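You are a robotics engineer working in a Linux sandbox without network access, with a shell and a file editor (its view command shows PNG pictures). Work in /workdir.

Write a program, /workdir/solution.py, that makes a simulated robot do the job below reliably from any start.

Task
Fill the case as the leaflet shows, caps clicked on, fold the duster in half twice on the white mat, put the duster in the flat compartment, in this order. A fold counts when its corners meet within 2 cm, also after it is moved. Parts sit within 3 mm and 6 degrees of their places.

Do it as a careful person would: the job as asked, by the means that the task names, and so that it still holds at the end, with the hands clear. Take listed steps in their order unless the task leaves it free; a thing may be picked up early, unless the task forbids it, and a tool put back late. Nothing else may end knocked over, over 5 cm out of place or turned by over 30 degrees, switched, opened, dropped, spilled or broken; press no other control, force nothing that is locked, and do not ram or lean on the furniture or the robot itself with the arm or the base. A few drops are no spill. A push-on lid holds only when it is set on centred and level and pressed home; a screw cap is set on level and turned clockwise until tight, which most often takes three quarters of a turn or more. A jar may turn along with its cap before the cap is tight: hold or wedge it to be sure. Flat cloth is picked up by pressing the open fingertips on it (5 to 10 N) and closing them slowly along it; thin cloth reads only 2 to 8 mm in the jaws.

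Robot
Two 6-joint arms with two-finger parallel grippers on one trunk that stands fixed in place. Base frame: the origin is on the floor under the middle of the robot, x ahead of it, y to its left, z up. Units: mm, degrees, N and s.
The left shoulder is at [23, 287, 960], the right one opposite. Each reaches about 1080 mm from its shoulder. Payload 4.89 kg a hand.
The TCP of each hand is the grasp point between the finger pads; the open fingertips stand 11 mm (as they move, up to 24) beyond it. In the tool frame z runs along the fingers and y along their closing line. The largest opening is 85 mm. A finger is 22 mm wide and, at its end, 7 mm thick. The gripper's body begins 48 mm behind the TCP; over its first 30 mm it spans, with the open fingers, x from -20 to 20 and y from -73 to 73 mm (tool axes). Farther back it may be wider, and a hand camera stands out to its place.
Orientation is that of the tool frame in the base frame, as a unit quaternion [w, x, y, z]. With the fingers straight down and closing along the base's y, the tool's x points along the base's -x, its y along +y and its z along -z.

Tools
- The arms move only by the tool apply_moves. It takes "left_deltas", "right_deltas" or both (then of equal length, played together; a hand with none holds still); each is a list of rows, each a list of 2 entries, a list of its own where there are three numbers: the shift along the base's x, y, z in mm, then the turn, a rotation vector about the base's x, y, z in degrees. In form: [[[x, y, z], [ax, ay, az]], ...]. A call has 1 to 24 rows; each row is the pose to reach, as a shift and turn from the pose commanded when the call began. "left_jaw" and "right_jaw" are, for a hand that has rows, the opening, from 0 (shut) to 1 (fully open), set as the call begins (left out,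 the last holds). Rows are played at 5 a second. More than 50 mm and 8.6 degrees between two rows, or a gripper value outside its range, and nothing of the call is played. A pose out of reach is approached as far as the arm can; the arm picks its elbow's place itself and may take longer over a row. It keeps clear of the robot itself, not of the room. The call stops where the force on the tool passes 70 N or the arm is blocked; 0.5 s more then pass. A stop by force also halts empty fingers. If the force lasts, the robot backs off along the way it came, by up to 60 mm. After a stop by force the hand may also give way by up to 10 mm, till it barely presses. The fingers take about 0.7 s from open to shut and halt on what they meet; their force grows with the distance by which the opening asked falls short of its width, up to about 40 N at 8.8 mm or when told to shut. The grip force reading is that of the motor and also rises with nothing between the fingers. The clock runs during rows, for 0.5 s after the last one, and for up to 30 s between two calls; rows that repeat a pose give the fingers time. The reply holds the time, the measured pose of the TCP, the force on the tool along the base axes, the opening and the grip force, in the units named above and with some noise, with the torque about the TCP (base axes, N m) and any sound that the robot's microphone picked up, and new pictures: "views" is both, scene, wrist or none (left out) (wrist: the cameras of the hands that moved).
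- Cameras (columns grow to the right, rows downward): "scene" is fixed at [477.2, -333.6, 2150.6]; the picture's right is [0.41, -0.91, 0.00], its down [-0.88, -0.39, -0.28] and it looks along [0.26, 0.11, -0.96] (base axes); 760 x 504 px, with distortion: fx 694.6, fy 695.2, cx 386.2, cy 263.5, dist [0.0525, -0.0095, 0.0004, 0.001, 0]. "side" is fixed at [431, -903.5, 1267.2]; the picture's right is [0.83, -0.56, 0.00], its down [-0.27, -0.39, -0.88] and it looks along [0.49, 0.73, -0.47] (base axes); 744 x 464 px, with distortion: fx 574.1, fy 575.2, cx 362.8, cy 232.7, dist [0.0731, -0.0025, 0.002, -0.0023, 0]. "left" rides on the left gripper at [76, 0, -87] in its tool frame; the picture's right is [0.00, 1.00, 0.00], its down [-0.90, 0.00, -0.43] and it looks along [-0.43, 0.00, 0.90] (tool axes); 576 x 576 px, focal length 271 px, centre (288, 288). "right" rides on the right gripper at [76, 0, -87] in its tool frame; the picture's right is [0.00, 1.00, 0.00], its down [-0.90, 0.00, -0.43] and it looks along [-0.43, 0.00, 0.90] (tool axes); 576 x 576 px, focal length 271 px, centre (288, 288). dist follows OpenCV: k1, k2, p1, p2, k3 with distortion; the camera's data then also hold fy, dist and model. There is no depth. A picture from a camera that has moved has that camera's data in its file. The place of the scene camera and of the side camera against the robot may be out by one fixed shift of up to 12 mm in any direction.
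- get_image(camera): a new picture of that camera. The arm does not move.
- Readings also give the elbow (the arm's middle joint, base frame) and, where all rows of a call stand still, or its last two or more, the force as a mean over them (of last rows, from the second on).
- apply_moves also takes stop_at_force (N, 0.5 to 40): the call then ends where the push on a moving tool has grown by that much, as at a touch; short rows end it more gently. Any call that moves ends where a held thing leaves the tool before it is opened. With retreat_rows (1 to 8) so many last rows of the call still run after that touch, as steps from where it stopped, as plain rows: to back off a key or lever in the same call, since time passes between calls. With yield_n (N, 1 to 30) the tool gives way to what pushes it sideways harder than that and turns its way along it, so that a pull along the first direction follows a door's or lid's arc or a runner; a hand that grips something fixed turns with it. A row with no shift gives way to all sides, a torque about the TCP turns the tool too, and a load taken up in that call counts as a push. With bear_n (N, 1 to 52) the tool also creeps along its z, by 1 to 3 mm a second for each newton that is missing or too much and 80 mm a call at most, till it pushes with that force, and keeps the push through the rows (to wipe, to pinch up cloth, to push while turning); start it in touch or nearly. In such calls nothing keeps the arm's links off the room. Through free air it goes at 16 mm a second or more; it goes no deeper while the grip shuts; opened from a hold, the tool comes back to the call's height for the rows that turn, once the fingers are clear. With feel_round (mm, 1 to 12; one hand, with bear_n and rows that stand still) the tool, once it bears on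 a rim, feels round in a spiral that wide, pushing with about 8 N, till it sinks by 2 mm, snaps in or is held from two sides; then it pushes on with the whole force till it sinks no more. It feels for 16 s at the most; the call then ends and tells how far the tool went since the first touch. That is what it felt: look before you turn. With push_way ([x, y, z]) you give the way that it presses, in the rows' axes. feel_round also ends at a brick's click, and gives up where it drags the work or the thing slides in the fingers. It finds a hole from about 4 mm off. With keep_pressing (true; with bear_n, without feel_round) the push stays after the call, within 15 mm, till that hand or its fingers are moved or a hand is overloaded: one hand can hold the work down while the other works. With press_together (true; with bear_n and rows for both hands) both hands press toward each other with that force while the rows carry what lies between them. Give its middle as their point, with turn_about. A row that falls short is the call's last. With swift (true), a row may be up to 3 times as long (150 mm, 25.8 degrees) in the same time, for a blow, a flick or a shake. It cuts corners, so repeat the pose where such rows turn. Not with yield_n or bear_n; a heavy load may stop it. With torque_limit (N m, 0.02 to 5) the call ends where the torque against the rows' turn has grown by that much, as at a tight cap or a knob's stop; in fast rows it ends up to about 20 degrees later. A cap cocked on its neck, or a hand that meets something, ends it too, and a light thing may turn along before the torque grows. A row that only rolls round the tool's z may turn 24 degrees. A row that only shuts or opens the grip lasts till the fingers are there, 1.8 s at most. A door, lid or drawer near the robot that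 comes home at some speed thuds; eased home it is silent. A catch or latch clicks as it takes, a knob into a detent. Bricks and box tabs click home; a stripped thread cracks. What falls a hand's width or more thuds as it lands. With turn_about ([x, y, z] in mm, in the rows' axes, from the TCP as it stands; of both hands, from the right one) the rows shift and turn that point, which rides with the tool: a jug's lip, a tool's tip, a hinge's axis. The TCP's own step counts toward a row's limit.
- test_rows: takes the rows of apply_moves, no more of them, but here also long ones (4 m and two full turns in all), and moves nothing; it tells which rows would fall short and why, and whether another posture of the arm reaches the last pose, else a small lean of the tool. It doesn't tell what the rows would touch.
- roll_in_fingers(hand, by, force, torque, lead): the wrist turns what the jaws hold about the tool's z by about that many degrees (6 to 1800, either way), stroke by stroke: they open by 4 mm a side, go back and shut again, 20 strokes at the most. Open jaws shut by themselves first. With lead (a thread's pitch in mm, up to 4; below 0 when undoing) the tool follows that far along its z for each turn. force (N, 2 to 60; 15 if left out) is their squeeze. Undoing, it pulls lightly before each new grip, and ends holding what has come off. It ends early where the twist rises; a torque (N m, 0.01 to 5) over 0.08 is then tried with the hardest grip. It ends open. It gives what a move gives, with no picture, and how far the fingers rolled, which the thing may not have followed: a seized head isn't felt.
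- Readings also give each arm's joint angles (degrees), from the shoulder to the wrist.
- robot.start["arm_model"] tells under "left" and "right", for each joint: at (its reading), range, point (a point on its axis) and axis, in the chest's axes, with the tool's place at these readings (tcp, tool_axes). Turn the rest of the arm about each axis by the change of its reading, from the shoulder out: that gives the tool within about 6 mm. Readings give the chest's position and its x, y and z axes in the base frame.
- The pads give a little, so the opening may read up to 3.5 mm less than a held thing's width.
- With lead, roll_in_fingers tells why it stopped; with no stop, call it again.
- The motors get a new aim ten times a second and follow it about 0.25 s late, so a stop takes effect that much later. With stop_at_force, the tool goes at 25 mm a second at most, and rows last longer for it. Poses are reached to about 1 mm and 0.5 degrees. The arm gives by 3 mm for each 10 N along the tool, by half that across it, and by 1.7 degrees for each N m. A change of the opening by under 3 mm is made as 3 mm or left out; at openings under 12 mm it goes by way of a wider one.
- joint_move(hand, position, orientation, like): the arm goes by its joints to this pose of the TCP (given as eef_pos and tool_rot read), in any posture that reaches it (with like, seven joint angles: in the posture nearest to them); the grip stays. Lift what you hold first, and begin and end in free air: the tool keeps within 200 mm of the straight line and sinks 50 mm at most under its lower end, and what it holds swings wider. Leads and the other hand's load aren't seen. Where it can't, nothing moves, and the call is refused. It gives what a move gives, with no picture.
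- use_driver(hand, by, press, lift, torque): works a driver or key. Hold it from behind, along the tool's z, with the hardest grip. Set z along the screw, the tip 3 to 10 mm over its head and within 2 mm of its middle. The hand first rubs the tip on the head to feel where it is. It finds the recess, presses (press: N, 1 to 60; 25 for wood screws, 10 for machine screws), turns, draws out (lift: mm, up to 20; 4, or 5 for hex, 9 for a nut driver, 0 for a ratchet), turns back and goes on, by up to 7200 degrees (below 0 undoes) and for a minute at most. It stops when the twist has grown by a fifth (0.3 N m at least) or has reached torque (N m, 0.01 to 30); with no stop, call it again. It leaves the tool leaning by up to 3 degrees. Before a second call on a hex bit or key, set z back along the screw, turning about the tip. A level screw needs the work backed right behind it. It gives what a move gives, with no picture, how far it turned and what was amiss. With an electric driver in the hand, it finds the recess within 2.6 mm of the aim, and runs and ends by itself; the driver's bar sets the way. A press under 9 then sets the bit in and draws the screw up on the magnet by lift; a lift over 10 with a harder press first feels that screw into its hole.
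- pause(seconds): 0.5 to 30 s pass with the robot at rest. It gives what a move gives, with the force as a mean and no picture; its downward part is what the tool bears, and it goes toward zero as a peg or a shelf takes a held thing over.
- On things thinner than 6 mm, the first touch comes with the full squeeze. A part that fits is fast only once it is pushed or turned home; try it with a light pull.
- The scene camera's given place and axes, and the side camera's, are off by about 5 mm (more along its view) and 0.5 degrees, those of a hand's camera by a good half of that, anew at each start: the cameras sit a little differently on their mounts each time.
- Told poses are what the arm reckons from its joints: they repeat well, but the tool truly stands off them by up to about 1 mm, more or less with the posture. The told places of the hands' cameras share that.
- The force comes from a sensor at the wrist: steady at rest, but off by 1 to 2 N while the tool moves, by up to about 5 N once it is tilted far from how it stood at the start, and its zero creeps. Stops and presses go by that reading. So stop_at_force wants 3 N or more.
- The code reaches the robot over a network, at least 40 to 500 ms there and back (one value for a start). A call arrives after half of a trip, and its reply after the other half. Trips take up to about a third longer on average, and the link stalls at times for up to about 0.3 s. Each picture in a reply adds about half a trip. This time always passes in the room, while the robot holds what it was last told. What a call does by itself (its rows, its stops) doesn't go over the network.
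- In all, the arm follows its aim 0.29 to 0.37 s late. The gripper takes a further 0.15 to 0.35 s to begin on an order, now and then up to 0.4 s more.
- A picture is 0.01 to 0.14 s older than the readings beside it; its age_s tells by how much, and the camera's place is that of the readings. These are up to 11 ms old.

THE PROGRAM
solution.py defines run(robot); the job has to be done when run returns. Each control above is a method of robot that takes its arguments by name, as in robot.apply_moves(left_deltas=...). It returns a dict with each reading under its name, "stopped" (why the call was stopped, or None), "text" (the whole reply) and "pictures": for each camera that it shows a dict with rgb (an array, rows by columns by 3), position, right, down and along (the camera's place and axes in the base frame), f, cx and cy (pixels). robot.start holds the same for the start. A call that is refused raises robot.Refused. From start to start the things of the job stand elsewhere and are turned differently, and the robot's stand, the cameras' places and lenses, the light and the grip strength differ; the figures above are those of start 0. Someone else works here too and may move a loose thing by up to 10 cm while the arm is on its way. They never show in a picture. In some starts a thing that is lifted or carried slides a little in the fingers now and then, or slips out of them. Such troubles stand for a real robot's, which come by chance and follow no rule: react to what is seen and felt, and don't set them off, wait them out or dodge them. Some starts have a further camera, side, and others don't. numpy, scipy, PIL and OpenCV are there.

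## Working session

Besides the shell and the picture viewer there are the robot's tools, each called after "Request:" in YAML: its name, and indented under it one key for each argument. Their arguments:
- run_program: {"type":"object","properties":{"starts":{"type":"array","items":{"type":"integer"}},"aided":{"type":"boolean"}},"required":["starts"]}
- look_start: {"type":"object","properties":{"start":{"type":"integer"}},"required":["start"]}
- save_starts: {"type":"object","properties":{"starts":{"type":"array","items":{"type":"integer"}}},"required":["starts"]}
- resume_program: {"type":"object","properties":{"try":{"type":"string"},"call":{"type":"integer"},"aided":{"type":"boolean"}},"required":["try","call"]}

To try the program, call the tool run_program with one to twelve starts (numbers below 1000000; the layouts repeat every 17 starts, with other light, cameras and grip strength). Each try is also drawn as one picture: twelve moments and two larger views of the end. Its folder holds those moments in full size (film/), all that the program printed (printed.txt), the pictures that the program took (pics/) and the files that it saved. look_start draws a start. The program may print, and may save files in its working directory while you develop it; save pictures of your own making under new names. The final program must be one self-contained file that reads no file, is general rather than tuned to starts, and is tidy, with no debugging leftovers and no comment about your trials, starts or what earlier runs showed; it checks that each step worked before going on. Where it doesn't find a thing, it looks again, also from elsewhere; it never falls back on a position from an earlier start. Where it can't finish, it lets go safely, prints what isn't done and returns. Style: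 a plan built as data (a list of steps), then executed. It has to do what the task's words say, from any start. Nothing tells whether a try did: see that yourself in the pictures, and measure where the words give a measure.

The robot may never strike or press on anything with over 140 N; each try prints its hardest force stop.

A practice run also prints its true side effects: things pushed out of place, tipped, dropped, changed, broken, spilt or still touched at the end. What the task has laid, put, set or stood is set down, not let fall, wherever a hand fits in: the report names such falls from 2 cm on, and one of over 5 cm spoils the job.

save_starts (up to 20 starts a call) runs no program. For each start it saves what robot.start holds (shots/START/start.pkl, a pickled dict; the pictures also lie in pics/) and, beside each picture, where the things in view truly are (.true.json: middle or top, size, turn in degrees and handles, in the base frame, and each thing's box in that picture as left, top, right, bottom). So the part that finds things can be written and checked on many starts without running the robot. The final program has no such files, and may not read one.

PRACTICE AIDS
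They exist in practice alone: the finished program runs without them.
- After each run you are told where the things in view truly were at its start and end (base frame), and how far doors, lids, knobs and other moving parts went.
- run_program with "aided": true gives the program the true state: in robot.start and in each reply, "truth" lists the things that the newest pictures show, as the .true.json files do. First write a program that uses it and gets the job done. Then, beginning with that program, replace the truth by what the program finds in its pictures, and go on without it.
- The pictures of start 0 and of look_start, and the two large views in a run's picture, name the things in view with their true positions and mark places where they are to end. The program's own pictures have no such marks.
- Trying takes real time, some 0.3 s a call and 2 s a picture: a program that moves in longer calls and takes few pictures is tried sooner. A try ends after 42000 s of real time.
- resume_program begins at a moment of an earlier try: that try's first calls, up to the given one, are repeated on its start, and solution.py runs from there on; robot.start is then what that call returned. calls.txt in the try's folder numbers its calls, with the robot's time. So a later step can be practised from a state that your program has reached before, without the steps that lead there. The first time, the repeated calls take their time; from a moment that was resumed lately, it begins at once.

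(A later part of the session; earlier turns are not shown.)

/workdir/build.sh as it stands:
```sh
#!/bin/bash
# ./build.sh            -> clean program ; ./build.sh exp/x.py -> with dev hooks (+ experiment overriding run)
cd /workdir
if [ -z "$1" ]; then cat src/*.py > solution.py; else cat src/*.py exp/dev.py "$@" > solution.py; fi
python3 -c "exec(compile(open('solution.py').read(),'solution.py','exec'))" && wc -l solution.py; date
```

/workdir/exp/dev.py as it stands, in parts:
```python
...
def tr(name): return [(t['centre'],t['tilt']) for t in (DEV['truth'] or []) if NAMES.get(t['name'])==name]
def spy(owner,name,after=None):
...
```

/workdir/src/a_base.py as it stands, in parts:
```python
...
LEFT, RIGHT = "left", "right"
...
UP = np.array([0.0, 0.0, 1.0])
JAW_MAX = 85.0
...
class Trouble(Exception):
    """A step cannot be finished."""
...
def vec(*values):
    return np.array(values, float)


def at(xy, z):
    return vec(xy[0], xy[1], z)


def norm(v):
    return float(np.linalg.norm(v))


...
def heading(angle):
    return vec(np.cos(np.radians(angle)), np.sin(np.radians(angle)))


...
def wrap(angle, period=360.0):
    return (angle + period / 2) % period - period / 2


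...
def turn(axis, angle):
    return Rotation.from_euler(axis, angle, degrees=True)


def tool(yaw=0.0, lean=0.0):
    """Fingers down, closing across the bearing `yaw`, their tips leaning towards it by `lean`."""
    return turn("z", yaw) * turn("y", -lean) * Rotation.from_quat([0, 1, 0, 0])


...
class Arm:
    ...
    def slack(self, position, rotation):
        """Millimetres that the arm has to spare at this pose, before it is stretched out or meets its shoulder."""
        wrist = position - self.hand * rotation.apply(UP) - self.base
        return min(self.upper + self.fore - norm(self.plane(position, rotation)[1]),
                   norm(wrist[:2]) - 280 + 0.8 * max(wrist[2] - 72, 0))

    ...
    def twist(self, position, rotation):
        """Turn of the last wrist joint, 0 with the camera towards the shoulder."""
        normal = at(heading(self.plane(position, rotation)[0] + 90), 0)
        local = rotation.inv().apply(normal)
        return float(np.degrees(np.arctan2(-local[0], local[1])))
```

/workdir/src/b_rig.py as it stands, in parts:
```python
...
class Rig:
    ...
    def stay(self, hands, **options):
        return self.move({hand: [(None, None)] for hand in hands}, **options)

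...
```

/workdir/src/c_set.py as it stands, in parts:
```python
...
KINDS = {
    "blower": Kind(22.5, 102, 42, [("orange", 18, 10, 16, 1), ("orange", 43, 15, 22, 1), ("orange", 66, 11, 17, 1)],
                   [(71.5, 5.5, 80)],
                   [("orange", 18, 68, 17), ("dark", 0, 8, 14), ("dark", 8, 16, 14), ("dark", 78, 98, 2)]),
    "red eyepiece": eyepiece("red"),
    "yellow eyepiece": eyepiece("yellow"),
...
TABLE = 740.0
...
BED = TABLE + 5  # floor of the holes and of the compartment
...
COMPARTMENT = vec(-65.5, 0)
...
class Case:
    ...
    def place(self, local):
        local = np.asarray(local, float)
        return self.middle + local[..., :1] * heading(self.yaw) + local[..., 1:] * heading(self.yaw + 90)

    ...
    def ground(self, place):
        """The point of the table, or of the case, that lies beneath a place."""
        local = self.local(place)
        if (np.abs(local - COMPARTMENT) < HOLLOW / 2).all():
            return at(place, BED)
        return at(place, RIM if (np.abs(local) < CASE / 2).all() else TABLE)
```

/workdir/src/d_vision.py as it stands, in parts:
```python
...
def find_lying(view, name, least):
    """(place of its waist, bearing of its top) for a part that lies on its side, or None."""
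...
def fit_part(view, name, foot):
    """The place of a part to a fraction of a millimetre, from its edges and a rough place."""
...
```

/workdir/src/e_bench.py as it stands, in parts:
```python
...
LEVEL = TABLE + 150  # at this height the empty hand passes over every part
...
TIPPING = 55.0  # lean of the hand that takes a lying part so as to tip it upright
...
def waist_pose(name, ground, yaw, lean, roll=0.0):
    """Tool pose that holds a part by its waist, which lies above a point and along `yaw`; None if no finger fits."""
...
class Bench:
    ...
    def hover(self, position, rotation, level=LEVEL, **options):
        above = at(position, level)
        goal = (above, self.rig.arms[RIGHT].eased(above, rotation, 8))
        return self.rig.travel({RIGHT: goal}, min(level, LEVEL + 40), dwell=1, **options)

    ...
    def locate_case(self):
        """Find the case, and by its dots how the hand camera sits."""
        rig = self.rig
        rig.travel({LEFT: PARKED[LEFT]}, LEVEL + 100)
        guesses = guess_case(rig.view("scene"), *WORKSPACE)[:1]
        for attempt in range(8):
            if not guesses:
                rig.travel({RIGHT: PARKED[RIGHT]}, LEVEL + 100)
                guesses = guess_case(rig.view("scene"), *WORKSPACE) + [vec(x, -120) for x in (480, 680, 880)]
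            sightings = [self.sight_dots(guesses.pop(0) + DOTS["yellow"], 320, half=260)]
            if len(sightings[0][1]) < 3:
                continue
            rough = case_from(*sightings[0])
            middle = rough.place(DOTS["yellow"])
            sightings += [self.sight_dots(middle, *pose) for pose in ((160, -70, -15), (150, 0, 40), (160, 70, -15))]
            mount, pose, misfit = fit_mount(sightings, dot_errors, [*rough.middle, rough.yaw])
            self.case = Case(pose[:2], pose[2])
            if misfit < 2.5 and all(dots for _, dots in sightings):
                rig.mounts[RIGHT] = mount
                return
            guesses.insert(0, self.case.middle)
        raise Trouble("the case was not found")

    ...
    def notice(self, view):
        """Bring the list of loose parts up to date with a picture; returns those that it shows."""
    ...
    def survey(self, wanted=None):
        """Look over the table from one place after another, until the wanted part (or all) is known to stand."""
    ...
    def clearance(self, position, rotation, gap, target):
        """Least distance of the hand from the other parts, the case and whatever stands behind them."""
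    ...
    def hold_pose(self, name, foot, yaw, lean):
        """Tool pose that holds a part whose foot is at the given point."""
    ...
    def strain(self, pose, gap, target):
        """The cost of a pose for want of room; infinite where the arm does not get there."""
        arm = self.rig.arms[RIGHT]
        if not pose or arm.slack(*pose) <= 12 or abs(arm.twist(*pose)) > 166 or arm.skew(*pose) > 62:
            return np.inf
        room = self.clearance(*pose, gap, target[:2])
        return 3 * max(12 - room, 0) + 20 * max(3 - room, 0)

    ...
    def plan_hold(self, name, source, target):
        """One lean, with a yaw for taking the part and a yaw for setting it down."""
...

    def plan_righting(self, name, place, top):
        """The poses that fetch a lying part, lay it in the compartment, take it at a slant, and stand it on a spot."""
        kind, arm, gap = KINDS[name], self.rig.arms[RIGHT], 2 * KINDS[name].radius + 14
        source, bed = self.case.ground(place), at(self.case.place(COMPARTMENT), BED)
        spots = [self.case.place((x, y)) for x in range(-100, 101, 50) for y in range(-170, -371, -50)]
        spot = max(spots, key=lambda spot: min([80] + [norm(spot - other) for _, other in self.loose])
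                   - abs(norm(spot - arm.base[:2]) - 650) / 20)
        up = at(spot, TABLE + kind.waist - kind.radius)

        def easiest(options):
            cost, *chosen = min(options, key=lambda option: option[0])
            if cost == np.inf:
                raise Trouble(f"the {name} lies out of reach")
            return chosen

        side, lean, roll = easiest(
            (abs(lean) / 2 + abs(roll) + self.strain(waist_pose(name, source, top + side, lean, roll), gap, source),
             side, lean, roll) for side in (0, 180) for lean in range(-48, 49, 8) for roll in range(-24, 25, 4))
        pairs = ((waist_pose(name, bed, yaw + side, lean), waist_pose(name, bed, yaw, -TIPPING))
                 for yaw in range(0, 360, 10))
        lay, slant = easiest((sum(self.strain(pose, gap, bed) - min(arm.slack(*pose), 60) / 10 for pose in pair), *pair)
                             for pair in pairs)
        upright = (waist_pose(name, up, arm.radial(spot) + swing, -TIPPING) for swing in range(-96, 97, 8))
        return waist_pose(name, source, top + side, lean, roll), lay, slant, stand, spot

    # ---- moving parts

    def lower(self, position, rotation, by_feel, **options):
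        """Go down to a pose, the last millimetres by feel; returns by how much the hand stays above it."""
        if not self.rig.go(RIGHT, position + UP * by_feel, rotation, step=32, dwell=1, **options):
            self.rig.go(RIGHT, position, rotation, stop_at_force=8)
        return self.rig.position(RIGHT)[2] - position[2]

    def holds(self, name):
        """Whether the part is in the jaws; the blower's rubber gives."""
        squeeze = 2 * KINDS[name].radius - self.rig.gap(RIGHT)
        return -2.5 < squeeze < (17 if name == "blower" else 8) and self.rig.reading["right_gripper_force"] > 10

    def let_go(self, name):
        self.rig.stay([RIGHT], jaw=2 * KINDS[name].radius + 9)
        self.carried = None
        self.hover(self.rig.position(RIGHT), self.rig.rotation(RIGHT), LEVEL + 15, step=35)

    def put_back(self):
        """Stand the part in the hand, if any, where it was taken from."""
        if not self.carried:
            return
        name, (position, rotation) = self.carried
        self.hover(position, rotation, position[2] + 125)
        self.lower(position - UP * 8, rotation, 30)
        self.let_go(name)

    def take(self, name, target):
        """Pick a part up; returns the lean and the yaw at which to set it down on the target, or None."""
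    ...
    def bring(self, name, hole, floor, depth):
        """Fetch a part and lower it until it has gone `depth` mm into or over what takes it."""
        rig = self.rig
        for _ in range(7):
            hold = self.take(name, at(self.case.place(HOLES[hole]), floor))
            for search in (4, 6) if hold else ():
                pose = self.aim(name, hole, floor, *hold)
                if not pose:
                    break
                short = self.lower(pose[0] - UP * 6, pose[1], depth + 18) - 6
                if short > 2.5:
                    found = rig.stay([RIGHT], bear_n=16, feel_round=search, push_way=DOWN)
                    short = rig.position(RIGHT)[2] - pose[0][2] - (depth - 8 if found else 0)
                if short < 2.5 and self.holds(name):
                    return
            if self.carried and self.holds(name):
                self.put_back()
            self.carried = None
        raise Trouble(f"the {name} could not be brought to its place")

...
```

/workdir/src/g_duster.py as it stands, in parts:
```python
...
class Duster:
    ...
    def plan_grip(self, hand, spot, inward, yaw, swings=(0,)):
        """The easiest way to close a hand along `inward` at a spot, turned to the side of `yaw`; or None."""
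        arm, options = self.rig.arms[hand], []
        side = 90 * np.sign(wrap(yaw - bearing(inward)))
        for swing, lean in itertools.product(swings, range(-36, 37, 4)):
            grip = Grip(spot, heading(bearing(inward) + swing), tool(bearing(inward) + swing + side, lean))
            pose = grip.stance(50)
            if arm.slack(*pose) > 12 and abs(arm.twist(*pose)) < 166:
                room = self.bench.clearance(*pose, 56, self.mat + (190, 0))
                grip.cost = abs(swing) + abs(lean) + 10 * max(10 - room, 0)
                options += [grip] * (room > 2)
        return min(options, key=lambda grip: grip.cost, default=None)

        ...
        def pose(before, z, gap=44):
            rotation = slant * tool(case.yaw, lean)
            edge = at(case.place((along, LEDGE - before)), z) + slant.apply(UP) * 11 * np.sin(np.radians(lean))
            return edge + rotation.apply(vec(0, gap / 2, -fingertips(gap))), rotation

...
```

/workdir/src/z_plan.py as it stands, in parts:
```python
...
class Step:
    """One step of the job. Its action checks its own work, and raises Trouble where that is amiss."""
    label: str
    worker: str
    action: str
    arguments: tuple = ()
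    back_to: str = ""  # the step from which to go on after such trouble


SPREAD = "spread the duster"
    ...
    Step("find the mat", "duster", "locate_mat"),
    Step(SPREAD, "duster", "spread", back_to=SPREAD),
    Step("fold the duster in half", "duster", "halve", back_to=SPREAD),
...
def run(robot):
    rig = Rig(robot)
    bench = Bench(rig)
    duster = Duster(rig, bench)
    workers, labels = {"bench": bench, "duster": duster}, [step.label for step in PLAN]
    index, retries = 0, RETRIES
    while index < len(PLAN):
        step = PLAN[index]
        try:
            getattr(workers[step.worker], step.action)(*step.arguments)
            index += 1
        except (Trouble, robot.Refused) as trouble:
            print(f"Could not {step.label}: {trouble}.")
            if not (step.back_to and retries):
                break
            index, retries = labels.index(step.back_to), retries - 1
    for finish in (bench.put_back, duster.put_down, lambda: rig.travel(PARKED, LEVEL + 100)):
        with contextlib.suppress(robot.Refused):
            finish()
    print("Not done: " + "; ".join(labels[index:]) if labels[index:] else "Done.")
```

```bash
cd /workdir && cat src/f_outline.py src/g_duster.py | tail -c +29001; echo ------; cat exp/dev.py; echo ------; cat exp/lib3.py exp/x_topple.py; echo -----; cat tmp/lie_test.py tmp/lie_false.py; cat exp/x_none.py
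```

```text
t(corner - fold)
            if not margin or depth < EAR or outline.cover < least or not outline.whole:
                break
            inside, short = (depth - 85, 40) if depth > 150 else (depth - margin, 28)
            self.stroke(fold - way * inside, fold + way * (inside - 2 * short))
            least = max(outline.cover + 0.02, 0.66)

    def lies_flat(self):
        return self.outline.flat(11 + self.rounds) and norm(self.outline.middle - self.mat - (10, 30)) < 70

    def spread(self):
        """Work the duster flat on the mat."""
        self.put_down()
        self.find()
        if self.lies_flat():
            return
        self.rounds += 1
        if not (self.pluck(self.outline) and self.hang_by_diagonal() and self.lay_triangle()):
            raise Trouble("it could not be hung up by two corners")
        self.unroll()
        if not self.lies_flat():
            raise Trouble("it does not lie flat")

    # ---- folding

    def lay_halves(self, end, line, span, raised):
        """Lay the halves that hang from both hands down towards the robot, the right hand staying `raised`."""
        def follow(stations, **options):
            return self.carry({hand: [(at(end + heading(line - 90) * ahead + heading(line) * (side * span / 2 + left),
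                                          FLOOR + height + raised * (side < 0)), tool(line + 90 + 90 * side))
                                      for ahead, left, height in stations] for hand, side in SIDES.items()}, **options)

        lift = {hand: [(at(self.tips(hand), FLOOR + 165), tool(self.yaw(hand)))] for hand in HANDS}
        slew = 0.27 * raised  # the halves hang square to the line between the hands
        return (self.carry(lift, step=30) and follow([(143, slew, 165)], step=30)
                and follow([(150, slew, 134)], step=20, dwell=3)
                and follow([(116, slew, 108), (24, 0, 12), (0, 0, 6)], step=22))

    def halve(self):
        """Lift the duster by its middle line, so that the halves hang together, and lay them on the mat.

        They are then shifted until one end stands out over the case's wall, where a finger gets under it.
        """
        case = self.follow_case()
        a, b, c, d = min((np.roll(self.outline.square(), k, 0) for k in range(4)),
                         key=lambda q: abs(wrap(bearing(q[2] + q[3] - q[0] - q[1]) - LINE)))
        spine, inward = (c + d - a - b) / 2, unit(b + c - a - d)
        span = norm(spine) - 40
        grips = {hand: self.plan_grip(hand, (a + b + c + d) / 4 + unit(spine) * side * span / 2, inward,
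                                      bearing(-side * spine)) for hand, side in SIDES.items()}
        end = case.place((-143, LEDGE - OVERHANG + norm(spine) / 2))
        if not (all(grips.values()) and self.pinch(grips, 44)
                and self.lay_halves(vec(max(end[0], self.mat[0] - 140), self.mat[1] - 25), 90, span - 2, 0)
                and self.lay_halves(end, case.yaw + 90, span - 3, WALL - FLOOR)):
            raise Trouble("the duster slipped from the fingers")
        self.let_go()
        self.check_halves()

    def check_halves(self):
        if self.look(self.bench.case.place((-85, LEDGE + 70)), 300, 4).misfit(SIDE - 2, SIDE / 2 - 3) > 13:
            raise Trouble("the halves do not lie on each other")

    def take_end(self):
        """Slip a finger under the end that stands out over the case's wall, and shut the other on it.

        Returns the hand's lean.
        """
        rig, view = self.rig, self.outline.plan.view
        a, b = self.outline.corners()[:2]
        case, rim = self.follow_case(view), view.on_plane(view.project(at(b + (a - b) * 0.45, FLOOR + 4)), WALL)
        (along, across), slant, low = case.local(rim), tilt(heading(case.yaw + 90), SLANT), BED + 6.5
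        if not (3 < LEDGE - across < 45 and abs(along - COMPARTMENT[0]) < 50):
            raise Trouble("the duster's end does not lie on the wall")

        def pose(before, z, gap=44):
            rotation = slant * tool(case.yaw, lean)
            edge = at(case.place((along, LEDGE - before)), z) + slant.apply(UP) * 11 * np.sin(np.radians(lean))
            return edge + rotation.apply(vec(0, gap / 2, -fingertips(gap))), rotation

        outside = LEDGE - across + 10
        for lean in range(0, 40, 2):
            if rig.arms[LEFT].slack(*pose(outside, low + 30)) > 12:
                break
        rig.travel({LEFT: pose(outside, low + 30)}, LEVEL - 30, jaw=44)
        rig.move({LEFT: [pose(outside, low + 8), pose(outside, low)]}, step=12, dwell=1)
        rig.go(LEFT, *pose(12, low), step=7, dwell=1)
        rig.go(LEFT, *pose(3.5, WALL + 1.5, 0), jaw=0, dwell=3)
        self.holding.add(LEFT)
        return lean

    def quarter(self):
        """Take the end that lies on the wall by its faces, and fold it over onto the other end."""
        rig, lean = self.rig, self.take_end()
        if rig.gap(LEFT) < BOTH_PLIES:
            self.let_go(opening=30)
            self.check_halves()
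            lean = self.take_end()
        if rig.gap(LEFT) < BOTH_PLIES:
            raise Trouble("not both layers of its end came into the jaws")
        c, d = self.outline.corners()[2:]
        first = self.bench.case.yaw + 90
        swing = wrap(bearing(c - d) + 90 - first)
        way = heading(first + swing)
        start, end = self.tips(LEFT)[:2], c + (d - c) * 0.45
        arc = ((0.08, 58, 30), (0.25, 84, 8), (0.48, 96, -12), (0.72, 80, -32), (0.91, 44, -45), (1, 11, -45))
        path = [(at(start + (end - start) * f, FLOOR + z),
                 tilt(heading(first + swing * f), angle) * tool(first + swing * f - 90, lean * max(1 - 1.4 * f, 0)))
                for f, z, angle in arc]
        if not self.carry({LEFT: path}, step=28, dwell=1):
            raise Trouble("the duster's end slipped from the fingers")
        rig.shift([LEFT], rig.rotation(LEFT).apply(vec(0, -10, 0)), jaw=20, dwell=2)
        rig.shift([LEFT], at(way * 36, 8), step=12)
        self.let_go()
        self.check_quarters((c + d) / 2 - way * 60, 4, 10.5)

    def check_quarters(self, place, height, tolerance):
        outline = self.look(place, 240, height)
        if outline.shortfall() > 15 or outline.misfit(SIDE / 2, SIDE / 2) > tolerance or outline.rumpled():
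            raise Trouble("the quarters do not lie on each other")

    def take_fold(self, depth):
        """Pin the folded duster `depth` inside its second fold, and sweep that fold up with the other finger."""
        a, b = self.outline.corners()[:2]
        inward, opening = heading(bearing(b - a) + 90), 44
        grip = self.plan_grip(LEFT, (a + b) / 2 + inward * (depth - opening / 2), inward, bearing(inward) - 90)
        if not grip:
            raise Trouble("the duster lies where no hand fits in")
        grip.rise = 4 * PLY
        if not self.set_down({LEFT: grip}, opening):
            return False
        grip.rise -= 0.3
        for gap in (36, 28, 20, 12, 5, 0):
            self.bear({LEFT: grip}, gap, (opening - gap) / 2, dwell=1 if gap else 3)
        self.carry({LEFT: [(at(self.tips(LEFT)[:2] - inward * 6, FLOOR + 12), grip.upright)]}, step=6, dwell=3)
        return self.rig.gap(LEFT) > 2.2

    def stow(self):
        """Draw the folded duster by its second fold into the compartment."""
        case = self.follow_case()
        for depth in (23, 27, 31):
            if self.take_fold(depth):
                break
            self.let_go(opening=14)
            self.check_quarters(self.outline.middle, 4, 12)
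        else:
            raise Trouble("the folded duster could not be taken up")
        self.carry({LEFT: [(at(case.place(COMPARTMENT + (-7, aside)), z), tool(case.yaw))
                           for aside, z in ((150, FLOOR + 45), (0, FLOOR + 45), (-50, BED + 10))]}, step=20)
        self.let_go(opening=14)
        self.check_quarters(case.place(COMPARTMENT), 7, 12)
        beyond = np.abs(self.follow_case(self.outline.plan.view).local(self.outline.points) - COMPARTMENT) - HOLLOW / 2
        if beyond.max() > 2:
            raise Trouble("the duster does not lie inside the compartment")
------


# ================================================================ dev hooks (not part of the final program)
import time, pickle, os, traceback, sys
np.set_printoptions(suppress=True)
T0=time.time(); DEV={'n':0,'truth':None,'img':0}
def P(*a):
    with open('log.txt','a') as f: print(*a,file=f)
def thing(name):
    r=[t for t in (DEV['truth'] or []) if t['name']==name]
    return r[0] if r else None
def true_corners():
    d=thing('duster'); return None if d is None else np.array(d['own_corners'])
_init=Rig.__init__
def _rinit(s,robot):
    if 'arm_model' not in robot.start:
        st=pickle.load(open('/workdir/shots/1/start.pkl','rb')); robot.start['arm_model']=st['arm_model']
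    DEV['truth']=robot.start.get('truth'); _init(s,robot)
Rig.__init__=_rinit
_call=Rig.call
def _c(s,control,**a):
    r=_call(s,control,**a); DEV['n']+=1
    if r.get('truth'): DEV['truth']=r['truth']
    fr=[f.name for f in traceback.extract_stack()[:-1] if f.name not in('move','go','shift','stay','travel','view','run','<module>','follow','_c','wrapped','_run_module_as_main','_run_code','snap')][-2:]
    hs=[h for h in HANDS if h+'_deltas' in a or a.get('hand')==h]
    ex=[l for l in r['text'].split('\n') if not l.startswith(('left_','right_','chest','t:','left joints','right joints')) and l.strip() and control!='get_image']
    d=thing('duster') if DEV.get('cloth') else None
    P('#%d t=%.0f r=%.0f'%(DEV['n'],s.reading['t'],time.time()-T0),'/'.join(fr),control if control!='apply_moves' else '',*['%s%s F%s g%.1f/%.0f'%(h[0],s.position(h),s.force(h).round(0).astype(int),s.gap(h),s.reading[h+'_gripper_force']) for h in hs],
      '' if d is None else ('%s '%str(np.array(d['own_corners']).astype(int).tolist()).replace(' ','') if DEV['cloth']>1 or control=='get_image' else '')+'%.2f z%d'%(d['lies_open'],d['top_z']),' | '.join(ex).replace('stopped in row','STOP').replace('; the commanded pose','#').split('#')[0].replace('the force on the tool changed by as much as was asked','force')[:500])
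    return r
Rig.call=_c
NAMES={'red eyepiece':'red eyepiece','yellow eyepiece':'yellow eyepiece','blue eyepiece':'blue eyepiece','brass extender tube':'tube','lens fluid bottle':'bottle','orange dust blower':'blower','white eye cap':'white cap','green tube cap':'green cap','teal bottle cap':'teal cap'}
def tr(name): return [(t['centre'],t['tilt']) for t in (DEV['truth'] or []) if NAMES.get(t['name'])==name]
def spy(owner,name,after=None):
    f=owner[name] if isinstance(owner,dict) else getattr(owner,name)
    def wrapped(*a,**k):
        if after is None: P('=====',name,[x for x in a[1:] if isinstance(x,(str,int,float))])
        r=f(*a,**k)
        if after: P('  >>',name,after(r,*a))
        return r
    if isinstance(owner,dict): owner[name]=wrapped
    else: setattr(owner,name,wrapped)
spy(Bench,'seat'); spy(Bench,'cap'); spy(Bench,'survey'); spy(Bench,'put_back'); spy(Bench,'press')
spy(Bench,'plan_hold',lambda r,*a:np.round(r))
spy(Bench,'lower',lambda r,*a:round(r,1))
spy(Bench,'shows',lambda r,s,n,*a:(r,tr(n)))
spy(Bench,'follow_case',lambda r,s:(s.case.middle.round(1),round(s.case.yaw,2)))
spy(Bench,'notice',lambda r,s,v:(len(r),len(s.loose),sum(s.left.values()),'WRONG' if DEV['truth'] and any(tr(n) and min(norm(np.array(c[:2])-p) for c,_ in tr(n))>10 for n,p in s.loose) else '',' '.join('%s%s'%(n[:3]+n[-3:],p.round().astype(int).tolist()) for n,p in s.loose)))
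spy(globals(),'fit_part',lambda r,v,n,f:(n,r.round(1),(r-f[:2]).round(1),min([(np.array(c[:2])-r).round(1).tolist() for c,_ in tr(n)],key=norm,default=None)))
spy(globals(),'fit_mount',lambda r,s,*a:(r[0].round(2),r[1].round(1),round(r[2],2),[len(d) for _,d in s]))
if 1:
    _oi=Outline.__init__
    def _o(s,plan,*a,**k):
        name='o%03d'%DEV['n']; C=true_corners()
        im=np.clip(plan.rgb[:,:,::-1]*(215/np.percentile(plan.rgb,97)),0,255).astype(np.uint8).copy()
        pickle.dump(dict(rgb=plan.rgb.astype(np.uint8),seen=plan.seen,origin=plan.origin,scale=plan.scale,true=C),open(name+'.pkl','wb'))
        try: _oi(s,plan,*a,**k)
        except Trouble: cv2.imwrite(name+'.png',im); raise
        cv2.polylines(im,[plan.cell(s.points).round().astype(np.int32)],True,(0,255,0),1)
        if C is not None:
            for i,c in enumerate(C): cv2.circle(im,tuple(plan.cell(c).round().astype(int).tolist()),4,(0,0,255),-1 if c[2]<747 else 1)
        im=np.ascontiguousarray(im.transpose(1,0,2)[::-1,::-1]); H,W=im.shape[:2]
        cv2.putText(im,'cover %.2f %s'%(s.cover,'' if s.whole else 'cut'),(200,90),0,0.9,(0,255,255),2)
        cv2.imwrite(name+'.png',im[60:-60,20:-80]); P('OUTLINE',name,'cover %.3f'%s.cover,'whole',s.whole,'ear %.0f'%norm(np.subtract(*s.ear())),*quad(s))
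    Outline.__init__=_o
    for _n in ('spread','lay_triangle','unroll','stroke','halve','quarter','stow','lay_halves'): spy(Duster,_n)
    spy(Duster,'take_end',lambda r,s:'lean %d L%.1f/%.0f'%(r,s.rig.gap(LEFT),s.rig.reading['left_gripper_force']))
    spy(Duster,'take_fold',lambda r,s,d:'%s D%d L%.1f/%.0f'%(r,d,s.rig.gap(LEFT),s.rig.reading['left_gripper_force']))
    spy(Duster,'follow_case',lambda r,s,*a:(r.middle.round(1),round(r.yaw,1)))
    _lm=Duster.locate_mat
    def _m(s): DEV['cloth']=2; P('===== locate_mat'); return _lm(s)
    Duster.locate_mat=_m
    _pr=print
    def print(*a,**k):
        if 'file' in k: return _pr(*a,**k)
        P('NOTE',*a); _pr(*a)
    spy(Duster,'pinch',lambda r,s,g,*a:(r,' '.join('%s%.1f/%.0f(rise %.1f lean %.0f)'%(h[0].upper(),s.rig.gap(h),s.rig.reading[h+'_gripper_force'],g[h].rise,np.degrees(np.arccos(min(1,-g[h].upright.apply(UP)[2])))) for h in g)))
    _di=Dangle.__init__
    def _d(s,views,top):
        name='o%03d'%DEV['n']; C=true_corners(); pickle.dump(dict(views=[v.__dict__ for v in views],top=top,true=C),open('d%03d.pkl'%DEV['n'],'wb'))
        ims=[v.rgb[:,:,::-1].copy() for v in views]
        try:
            _di(s,views,top)
            if s.end is None: return P('DANGLE none')
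            s.hold=s.inside(BITE)
            for v,im in zip(views,ims):
                cv2.circle(im,tuple(v.project(s.hold).round().astype(int).tolist()),2,(0,255,0),-1)
                cv2.line(im,*[tuple(v.project(s.hold+at(heading(s.bearing)*k,0)).round().astype(int).tolist()) for k in (-22,22)],(0,255,255),1)
            P('DANGLE',name,'len %.0f'%norm(s.offset),'end',s.offset.round(),'bearing',s.bearing,'' if C is None else 'true %d %s'%(np.linalg.norm(C-s.end,axis=1).argmin(),(C[np.linalg.norm(C-s.end,axis=1).argmin()]-s.end).round()))
        finally:
            cuts=[]
            for v,im in zip(views,ims):
                for c in ([] if C is None else C): cv2.circle(im,tuple(v.project(c).round().astype(int).tolist()),3,(0,0,255),1)
                x=int(np.clip(v.project(top-UP*300)[0],97,479)); cuts.append(im[:520,x-97:x+97][::-1,::-1])
            cv2.imwrite(name+'.png',np.hstack(cuts))
    Dangle.__init__=_d
    spy(Duster,'catch',lambda r,s,h,d,t,dp:(r,dp,'tent' if t else '','%s%.1f/%.0f'%(h[0].upper(),s.rig.gap(h),s.rig.reading[h+'_gripper_force']),None if true_corners() is None else min((s.rig.rotation(h).inv().apply(c-s.rig.position(h)).round().tolist() for c in true_corners()),key=norm)))
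    spy(Duster,'pluck',lambda r,s,o:(r,'L%.1f/%.0f'%(s.rig.gap(LEFT),s.rig.reading['left_gripper_force'])))
    def snap(s,tag):
        ims=[]
        for c in (LEFT,RIGHT,'scene','side'):
            try: v=s.rig.view(c)
            except Exception: continue
            im=v.rgb[:,:,::-1].copy()
            if c=='scene':
                x,y=v.project((s.tips(LEFT)+s.tips(RIGHT))/2-UP*80).astype(int); x=np.clip(x,200,560); y=np.clip(y,200,304); im=im[y-200:y+200,x-200:x+200]
            if c in HANDS: im=np.ascontiguousarray(np.rot90(im,-SIDES[c]))
            ims.append(cv2.resize(im,(560,560)))
        for k,im in enumerate(ims): cv2.imwrite('o%03d%s%d.png'%(DEV['n'],tag,k),im)
        C=true_corners()
        if C is not None: P('NOTE',tag,'span %.0f'%norm(s.tips(LEFT)-s.tips(RIGHT)),(C-(s.tips(LEFT)+s.tips(RIGHT))/2).round().astype(int).tolist())
    _lt=Duster.lay_triangle
    def _t(s):
        C=true_corners()
        if C is not None and DEV.get('cloth'):
            s.rig.call('get_image',camera='scene'); C=true_corners()
            P('NOTE level span %.0f'%norm(s.tips(LEFT)-s.tips(RIGHT)),(C-(s.tips(LEFT)+s.tips(RIGHT))/2).round().astype(int).tolist())
        return _lt(s)
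    Duster.lay_triangle=_t
    spy(Outline,'misfit',lambda r,*a:round(r,1))
    def quad(s):
        if s.cover<0.2: return []
        Q=s.corners(); C=true_corners(); out=['\n  QUAD sides',[round(norm(Q[i]-Q[i-1])) for i in (1,2,3,0)],'gaps',[round(np.linalg.norm(s.points-q,axis=1).min()) for q in Q]]
        if C is not None:
            D=sorted(round(norm(a-b)) for a,b in itertools.combinations(C,2))
            out+=['TRUE d',D if D[0]<45 else '',str([(C[i]-at(Q[np.linalg.norm(Q-C[i,:2],axis=1).argmin()],742)).round().astype(int).tolist() for i in range(4)]).replace(' ','')]
        return out
def cloth_setup(robot):
    rig=Rig(robot); DEV['cloth']=1; b=Bench(rig)
    c=thing('eyepiece case'); m=thing('white mat')
    if c is None or m is None:
        rig.call('get_image',camera='scene'); c=thing('eyepiece case'); m=thing('white mat')
    b.case=Case(c['centre'][:2],c['yaw']+90)
    b.tops={n:BED+KINDS[n].height+3 for n in HOLES}
    d=Duster(rig,b); d.mat=np.array(m['top'][:2])
    return rig,b,d
spy(Outline,'shortfall',lambda r,*a:r)
spy(Outline,'rumpled',lambda r,*a:r)
------

def topple(b,name,pick=0):
    rig=b.rig; place=dict(b.loose)[name]; k=KINDS[name]; h=TABLE+min(k.height,72)-12; opts=[]
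    for a in range(0,360,20):
        w=heading(a); ps=[]
        for d in (-k.radius-22,22):
            r=rig.arms[RIGHT].eased(at(place+w*d,h+TIP),tool(rig.arms[RIGHT].radial(place))); ps.append((at(place+w*d,h)-r.apply(UP)*TIP,r))
        fall=[place+w*d for d in (45,70,k.height+25)]
        room=min([b.clearance(*p,0,place) for p in ps]+[norm(f-p)-KINDS[n].radius-k.radius for f in fall for n,p in b.loose if p is not place]+[max(np.abs(b.case.local(f))-CASE/2)-k.radius for f in fall]+[b.case.local(f)[0]+150 for f in fall])
        opts.append((min(room,6)+0.01*((a*7+pick*130)%360)/36,a,ps))
    room,a,ps=max(opts,key=lambda o:o[0]); P('NOTE topple',name,a,round(room))
    rig.travel({RIGHT:ps[0]},LEVEL+15,jaw=0); rig.go(RIGHT,*ps[1],step=46,dwell=2); rig.shift([RIGHT],UP*110)
    b.loose=[e for e in b.loose if e[1] is not place]+[('green cap',place+heading(a)*d) for d in (45,75)]

def run(robot):
    rig=Rig(robot); b=Bench(rig); b.locate_case(); b.survey()
    for i,n in enumerate(('tube','bottle','blower','red eyepiece','yellow eyepiece')): topple(b,n,i)
    print('call',DEV['n'],rig.mounts[RIGHT].round(3).tolist(),b.case.middle,b.case.yaw)
    def shot():
        r=rig.call('get_image',camera=RIGHT); pickle.dump(dict(pic=r['pictures'][RIGHT],mount=rig.mounts[RIGHT],truth=r['truth'],case=(b.case.middle,b.case.yaw)),open('t%03d.pkl'%DEV['n'],'wb')); return r['truth']
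    T={}
    for x,y,height in SURVEY[:7]:
        b.hover(b.case.place((x,y)),tool(0),TABLE+height,jaw=JAW_MAX); T.update({t['name']:t for t in shot()})
    for n,t in T.items():
        if t.get('tilt',0)>30 and n in NAMES:
            print(t); p=vec(*t['centre'][:2]); b.hover(p,tool(rig.arms[RIGHT].radial(p)),LEVEL+15); shot()
-----
import sys; sys.path.insert(0,'/workdir/tmp')
from lying import *
class R: pass
out={}; up=[]; t0=time.time(); n_=0
for f,v,L,case in cases():
    for n in NAMES.values():
        r=find_lying(v,n); n_+=1
        c,a=L.get(n,(None,None)); vis=c is not None and norm(c[:2]-v.position[:2])<0.9*(v.position[2]-TABLE) and v.sees(v.project(c+np.outer([-35,0,35],at(heading(a),0)))).all()
        if r is None:
            if vis: out.setdefault(n,[]).append('MISS')
            continue
        p,s=r
        if c is not None:
            w=c[:2]+heading(a)*(KINDS[n].waist-KINDS[n].height/2); e=p[:2]-w
            if norm(e)<15 or vis: out.setdefault(n,[]).append('%.2f(%d,%d,%d)%s'%(s,round(e@heading(a)),round(e@heading(a+90)),wrap(p[2]-a),'' if vis else '~')); continue
        if s>0.08: out.setdefault('false '+n,[]).append('%.2f'%s)
    b=Bench(None); b.case=case
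    for n,p in b.notice(v):
        for m,(c,a) in L.items():
            if norm(p-c[:2])<35: up.append((m,n))
for k,x in sorted(out.items()): print(k,' '.join(x))
import collections; print(collections.Counter(up),(time.time()-t0)/n_)
import sys,glob; sys.path.insert(0,'/workdir/tmp')
from crop import *
from multiprocessing import Pool
def one(f):
    v=load(f); o=[]
    if v.position[2]<900 or v.axes[2,2]>-0.5: return o
    for n in KINDS:
        if KINDS[n].bands:
            r=find_lying(v,n)
            if r and r[1]>0.36: o.append((n,round(float(r[1]),2),round(np.degrees(np.arctan(norm(r[0][:2]-v.position[:2])/(v.position[2]-770)))),f.split('runs/')[1]))
    return o
fs=[f for d in ('064_start34','064_start37','064_start42','064_start46','056_start3','056_start8','056_start10','009_start17','009_start31') for f in sorted(glob.glob('/workdir/runs/'+d+'/pics/*_right.png'))[:22]]
print(len(fs),[x for x in sorted(sum(Pool(2).map(one,fs),[]))])
```

```bash
cd /workdir && python3 - <<'EOF'
import re
p='src/e_bench.py'; s=open(p).read()
a=s.index('    def plan_righting'); b=s.index('    # ---- moving parts')
s=s[:a]+'''    def easiest(self, name, ground, options):
        """Of (cost, poses round a part) the poses that are easiest to take."""
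        gap = 2 * KINDS[name].radius + 14
        cost, poses = min(((cost + sum(self.strain(pose, gap, ground) for pose in poses), poses)
                           for cost, poses in options), key=lambda option: option[0])
        if cost == np.inf:
            raise Trouble(f"the {name} lies out of reach")
        return poses

    def plan_righting(self, name, place, top, spot):
        """Where to take a lying part and where to set it down, twice over, so that it ends standing on a spot.

        It is first laid in the compartment, where there is room to take it at a slant.
        """
        kind, radial = KINDS[name], self.rig.arms[RIGHT].radial(spot)
        source, bed = self.case.ground(place), at(self.case.place(COMPARTMENT), BED)
        fetch, = self.easiest(name, source, (
            (abs(lean) / 2 + abs(roll), [waist_pose(name, source, top + side, lean, roll)])
            for side in (0, 180) for lean in range(-48, 41, 8) for roll in range(-24, 25, 4)))
        backwards, up = fetch[1].apply(vec(0, 1, 0))[:2] @ heading(top + 90) < 0, fetch[1].inv().apply(UP)
        lean = np.degrees(np.arctan2(-up[0], -up[2]))
        lay, slant = self.easiest(name, bed, (
            (abs(wrap(yaw - radial)) / 12,
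             [waist_pose(name, bed, yaw + 180 * backwards, lean), waist_pose(name, bed, yaw, -TIPPING)])
            for yaw in range(0, 360, 10)))
        waist, back = at(spot, TABLE + kind.waist), norm(slant[0] - bed - UP * kind.radius)
        rotations = {swing: tool(radial + swing, 90 - TIPPING) for swing in range(-96, 97, 8)}
        stand, = self.easiest(name, waist, ((abs(swing) / 12, [(waist - rotation.apply(UP) * back, rotation)])
                                            for swing, rotation in rotations.items()))
        return (fetch, lay), (slant, stand)

'''+s[b:]
open(p,'w').write(s)
EOF
cat tmp/lying.py; cat tmp/fake.py | head -70; ls runs | tail -20
```

```text
import sys,glob,pickle,time,numpy as np,cv2
exec(open('/workdir/solution.py').read().split('# ================================================================ dev')[0])
NAMES={'red eyepiece':'red eyepiece','yellow eyepiece':'yellow eyepiece','blue eyepiece':'blue eyepiece','brass extender tube':'tube','lens fluid bottle':'bottle','orange dust blower':'blower'}
def cases():
    for d in sorted(glob.glob('/workdir/runs/066_*')):
        k=int(d.split('start')[1]); first={}
        import json
        for f in glob.glob('/workdir/shots/%d/pics/*.true.json'%k):
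            j=json.load(open(f)); j=j if isinstance(j,list) else next(v for v in j.values() if isinstance(v,list))
            first.update({t['name']:t for t in j})
        ds=[(f,pickle.load(open(f,'rb'))) for f in sorted(glob.glob(d+'/t*.pkl'))]; T={}
        for f,x in ds: T.update({t['name']:t for t in x['truth']})
        L={}
        for n,t in T.items():
            if n in NAMES and t['tilt']>30:
                c=vec(*t['centre']); a=t['yaw']+90
                if n in first and (c[:2]-first[n]['centre'][:2])@heading(a)<0: a-=180
                L[NAMES[n]]=(c,wrap(a))
        for f,x in ds: yield f,View(x['pic'],x['mount'],True),L,Case(*x['case'])
if __name__=='__main__':
    rows={}
    for f,v,L,case in cases():
        for n,(c,a) in L.items():
            if norm(c[:2]-v.position[:2])>0.8*(v.position[2]-TABLE) or not v.sees(v.project(c)[None])[0]: continue
            s,w=np.mgrid[65:-65:-0.5,-32:32:0.5]; r=KINDS[n].radius
            pts=c+s[...,None]*at(heading(a),0)-w[...,None]*at(heading(a+90),0)+UP*0.8*r
            rows.setdefault(n,[]).append(v.sample(v.project(pts))[:,:,::-1])
    out=[]
    for n,ims in rows.items():
        ims=ims[:14]; out.append(np.hstack(ims+[ims[0]*0]*(14-len(ims))))
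    cv2.imwrite('/workdir/tmp/m.png',np.vstack(out))
# kinematic stand-in for the robot: checks row limits and catches crashes before a real try
import pickle, json, sys, os, numpy as np
from scipy.spatial.transform import Rotation as Ro
class Fake:
    class Refused(Exception): pass
    def __init__(s,i):
        s.start=pickle.load(open(f'/workdir/shots/{i}/start.pkl','rb')); s.r=dict(s.start)
        s.start['truth']=json.load(open(f'/workdir/shots/{i}/pics/000_scene.true.json'))['things']
    def apply_moves(s,**a):
        r=dict(s.r); r['text']=''; r['stopped']=None
        for h in('left','right'):
            if h+'_deltas' not in a: continue
            D=np.array(a[h+'_deltas']); assert len(D)<=24
            Z=np.concatenate([np.zeros((1,2,3)),D]); k=3 if a.get('swift') else 1
            assert np.linalg.norm(np.diff(Z[:,0],axis=0),axis=1).max()<=50*k
            R=Ro.from_rotvec(Z[:,1],degrees=True); assert np.degrees((R[1:]*R[:-1].inv()).magnitude()).max()<=8.6*k
            r[h+'_eef_pos']=(np.array(r[h+'_eef_pos'])+D[-1,0]).round(1); q=r[h+'_tool_rot']; q=(R[-1]*Ro.from_quat([*q[1:],q[0]])).as_quat(); r[h+'_tool_rot']=[q[3],*q[:3]]
            if h+'_jaw' in a: r[h+'_finger_gap']=max(1.6,85*a[h+'_jaw'])
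            r['t']+=len(D)/5/(1+('left_deltas' in a and 'right_deltas' in a))
        r['t']+=.8; s.r=r; return r
    def get_image(s,camera):
        r=dict(s.r); r['pictures']={camera:s.start['pictures']['scene']}; return r
    def pause(s,seconds): return s.r
if __name__=='__main__':
    os.makedirs('/tmp/fk',exist_ok=True); os.chdir('/tmp/fk'); os.system('rm -f /tmp/fk/*')
    G={}; exec(compile(open('/workdir/solution.py').read(),'solution.py','exec'),G)
    for i in sys.argv[1:]: G['run'](Fake(int(i)))
058_start26
058_start28
058_start32
059_start18
059_start26
059_start28
060_start26
061_start26
062_start26
063_start26
064_start34
064_start37
064_start38
064_start40
064_start42
064_start46
065_start38
066_start10
066_start3
066_start8
```

```bash
cd /workdir && python3 - <<'EOF'
p='src/e_bench.py'; s=open(p).read()
a=s.index('    def easiest'); b=s.index('    # ---- moving parts')
s=s[:a]+'''    def easiest(self, name, point, options):
        """Of several lists of poses for the hand round a part, the one that suits the arm and the room best."""
        arm, gap = self.rig.arms[RIGHT], 2 * KINDS[name].radius + 14

        def cost(pose):
            ease = min(arm.slack(*pose), 50) / 2 - 60 * pose[1].apply(UP)[2] - abs(arm.twist(*pose)) / 20
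            return self.strain(pose, gap, point) - ease

        best = min(filter(all, options), key=lambda poses: sum(map(cost, poses)))
        if sum(map(cost, best)) == np.inf:
            raise Trouble(f"the {name} lies out of reach")
        return best

    def plan_righting(self, name, place, top, spot):
        """Where to take a lying part and where to set it down, twice over, so that it ends standing on a spot.

        It is first laid in the compartment, where there is room to take it at a slant and tip it upright.
        """
        kind, source, bed = KINDS[name], self.case.ground(place), at(self.case.place(COMPARTMENT), BED)
        fetch, = self.easiest(name, source, ([waist_pose(name, source, top + side, lean, roll)] for side in (0, 180)
                                             for lean in range(-48, 41, 8) for roll in range(-24, 25, 4)))
        turns = {yaw: turn("z", yaw - top) for yaw in range(0, 360, 10)}
        lay, slant = self.easiest(name, bed, ([(bed + spin.apply(fetch[0] - source), spin * fetch[1]),
                                               waist_pose(name, bed, yaw, -TIPPING)] for yaw, spin in turns.items()))
        waist, back = at(spot, TABLE + kind.waist), norm(slant[0] - bed - UP * kind.radius)
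        tipped = (tool(yaw, 90 - TIPPING) for yaw in turns)
        stand, = self.easiest(name, waist, ([(waist - rotation.apply(UP) * back, rotation)] for rotation in tipped))
        return (fetch, lay), (slant, stand)

    def free_spot(self):
        """A place on the table that is well away from the loose parts and easy to reach."""
        base = self.rig.arms[RIGHT].base[:2]
        spots = [self.case.place((x, y)) for x in range(-100, 101, 25) for y in range(-150, -376, -25)]
        return max(spots, key=lambda spot: min([90] + [norm(spot - place) for _, place in self.loose])
                   - abs(norm(spot - base) - 650) / 20)

'''+s[b:]

a=s.index('    def put_back'); b=s.index('    def aim')
s=s[:a]+'''    def grasp(self, name, pose, by_feel):
        """Lower the open hand round a part and shut it; returns whether the part is in the jaws."""
        if self.lower(*pose, by_feel, jaw=2 * KINDS[name].radius + 14) < 3:
            self.rig.stay([RIGHT], jaw=0)
        if self.holds(name):
            self.carried = (name, pose)
        else:
            self.let_go(name)
        return bool(self.carried)

    def put_down(self, pose=None):
        """Set the part in the hand, if any, down at a pose, or else where it was taken."""
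        if self.carried and self.holds(self.carried[0]):
            position, rotation = pose or self.carried[1]
            self.hover(position, rotation, position[2] + 125)
            self.lower(position - UP * 8, rotation, 30)
            self.let_go(self.carried[0])
        self.carried = None

    def stand_up(self, name, place, top):
        """Stand a part that has fallen over on a free spot of the table."""
        spot = self.free_spot()
        for source, target in self.plan_righting(name, place, top, spot):
            self.hover(*source, LEVEL + 15, jaw=JAW_MAX)
            if not self.grasp(name, source, KINDS[name].radius + 24):
                return
            self.put_down(target)
        self.loose.append((name, spot))

    def take(self, name, target):
        """Pick a part up; returns the lean and the yaw at which to set it down on the target, or None."""
        kind = KINDS[name]
        if name not in dict(self.loose):
            self.survey(name)
        foot = self.case.ground(dict(self.loose)[name])
        lean, yaw, last_yaw = self.plan_hold(name, foot, target)
        self.hover(*self.hold_pose(name, foot, yaw, lean), LEVEL + 15 * (kind.height > 70), jaw=JAW_MAX)
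        view = self.view()
        shown = [] if find_lying(view, name, 0.42) else self.notice(view)
        near = [place for other, place in shown if other == name and norm(place - foot[:2]) < 20]
        if not near:
            self.loose = [entry for entry in self.loose if entry[0] != name]
            return None
        foot = at(fit_part(view, name, at(near[0], foot[2])), foot[2])
        if self.clearance(*self.hold_pose(name, foot, yaw, lean), 2 * kind.radius + 14, foot[:2]) < 3:
            lean, yaw, last_yaw = self.plan_hold(name, foot, target)
            self.hover(*self.hold_pose(name, foot, yaw, lean), LEVEL + 15)
        self.loose = [entry for entry in self.loose if norm(entry[1] - foot[:2]) > 20]
        held = self.grasp(name, self.hold_pose(name, foot, yaw, lean), min(kind.height - kind.grip, 30) + 16)
        return (lean, last_yaw) if held else None

'''+s[b:]
s=s.replace('''            if self.carried and self.holds(name):
                self.put_back()
            self.carried = None
''','''            self.put_down()
''')
s=s.replace('''        rig = self.rig
        for _ in range(7):
            hold =''','''        rig = self.rig
        for _ in range(7):
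            self.put_down()
            hold =''').replace('''                    return
            self.put_down()
        raise''','''                    return
        raise''')
s=s.replace("if not pose or arm.slack","if arm.slack")
open(p,'w').write(s)
p='src/z_plan.py'; s=open(p).read()
s=s.replace('bench.put_back','bench.put_down')
s=s.replace('''            if not (step.back_to and retries):
                break
            index, retries = labels.index(step.back_to), retries - 1''','''            if not retries:
                break
            index, retries = labels.index(step.back_to or step.label), retries - 1''')
s=s.replace('''Step(SPREAD, "duster", "spread", back_to=SPREAD),''','''Step(SPREAD, "duster", "spread"),''')
s=s.replace("# the step from which to go on after such trouble","# the step from which to go on after such trouble, if not this one")
open(p,'w').write(s)
p='exp/dev.py'; s=open(p).read()
s=s.replace("spy(Bench,'put_back');","spy(Bench,'stand_up'); spy(Bench,'grasp',lambda r,s,n,*a:(r,n,s.rig.gap(RIGHT),tr(n))); spy(globals(),'find_lying',lambda r,v,n,l:(n,r and (r[0].round(),round(r[1])),tr(n)));")
open(p,'w').write(s)
EOF
./build.sh; sed -n '/def bring/,/def confirm/p' src/e_bench.py
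```

```text
1829 solution.py
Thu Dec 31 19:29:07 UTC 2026
    def bring(self, name, hole, floor, depth):
        """Fetch a part and lower it until it has gone `depth` mm into or over what takes it."""
        rig = self.rig
        for _ in range(7):
            self.put_down()
            hold = self.take(name, at(self.case.place(HOLES[hole]), floor))
            for search in (4, 6) if hold else ():
                pose = self.aim(name, hole, floor, *hold)
                if not pose:
                    break
                short = self.lower(pose[0] - UP * 6, pose[1], depth + 18) - 6
                if short > 2.5:
                    found = rig.stay([RIGHT], bear_n=16, feel_round=search, push_way=DOWN)
                    short = rig.position(RIGHT)[2] - pose[0][2] - (depth - 8 if found else 0)
                if short < 2.5 and self.holds(name):
                    return
        raise Trouble(f"the {name} could not be brought to its place")

    def confirm(self, name, hole, floor):
```

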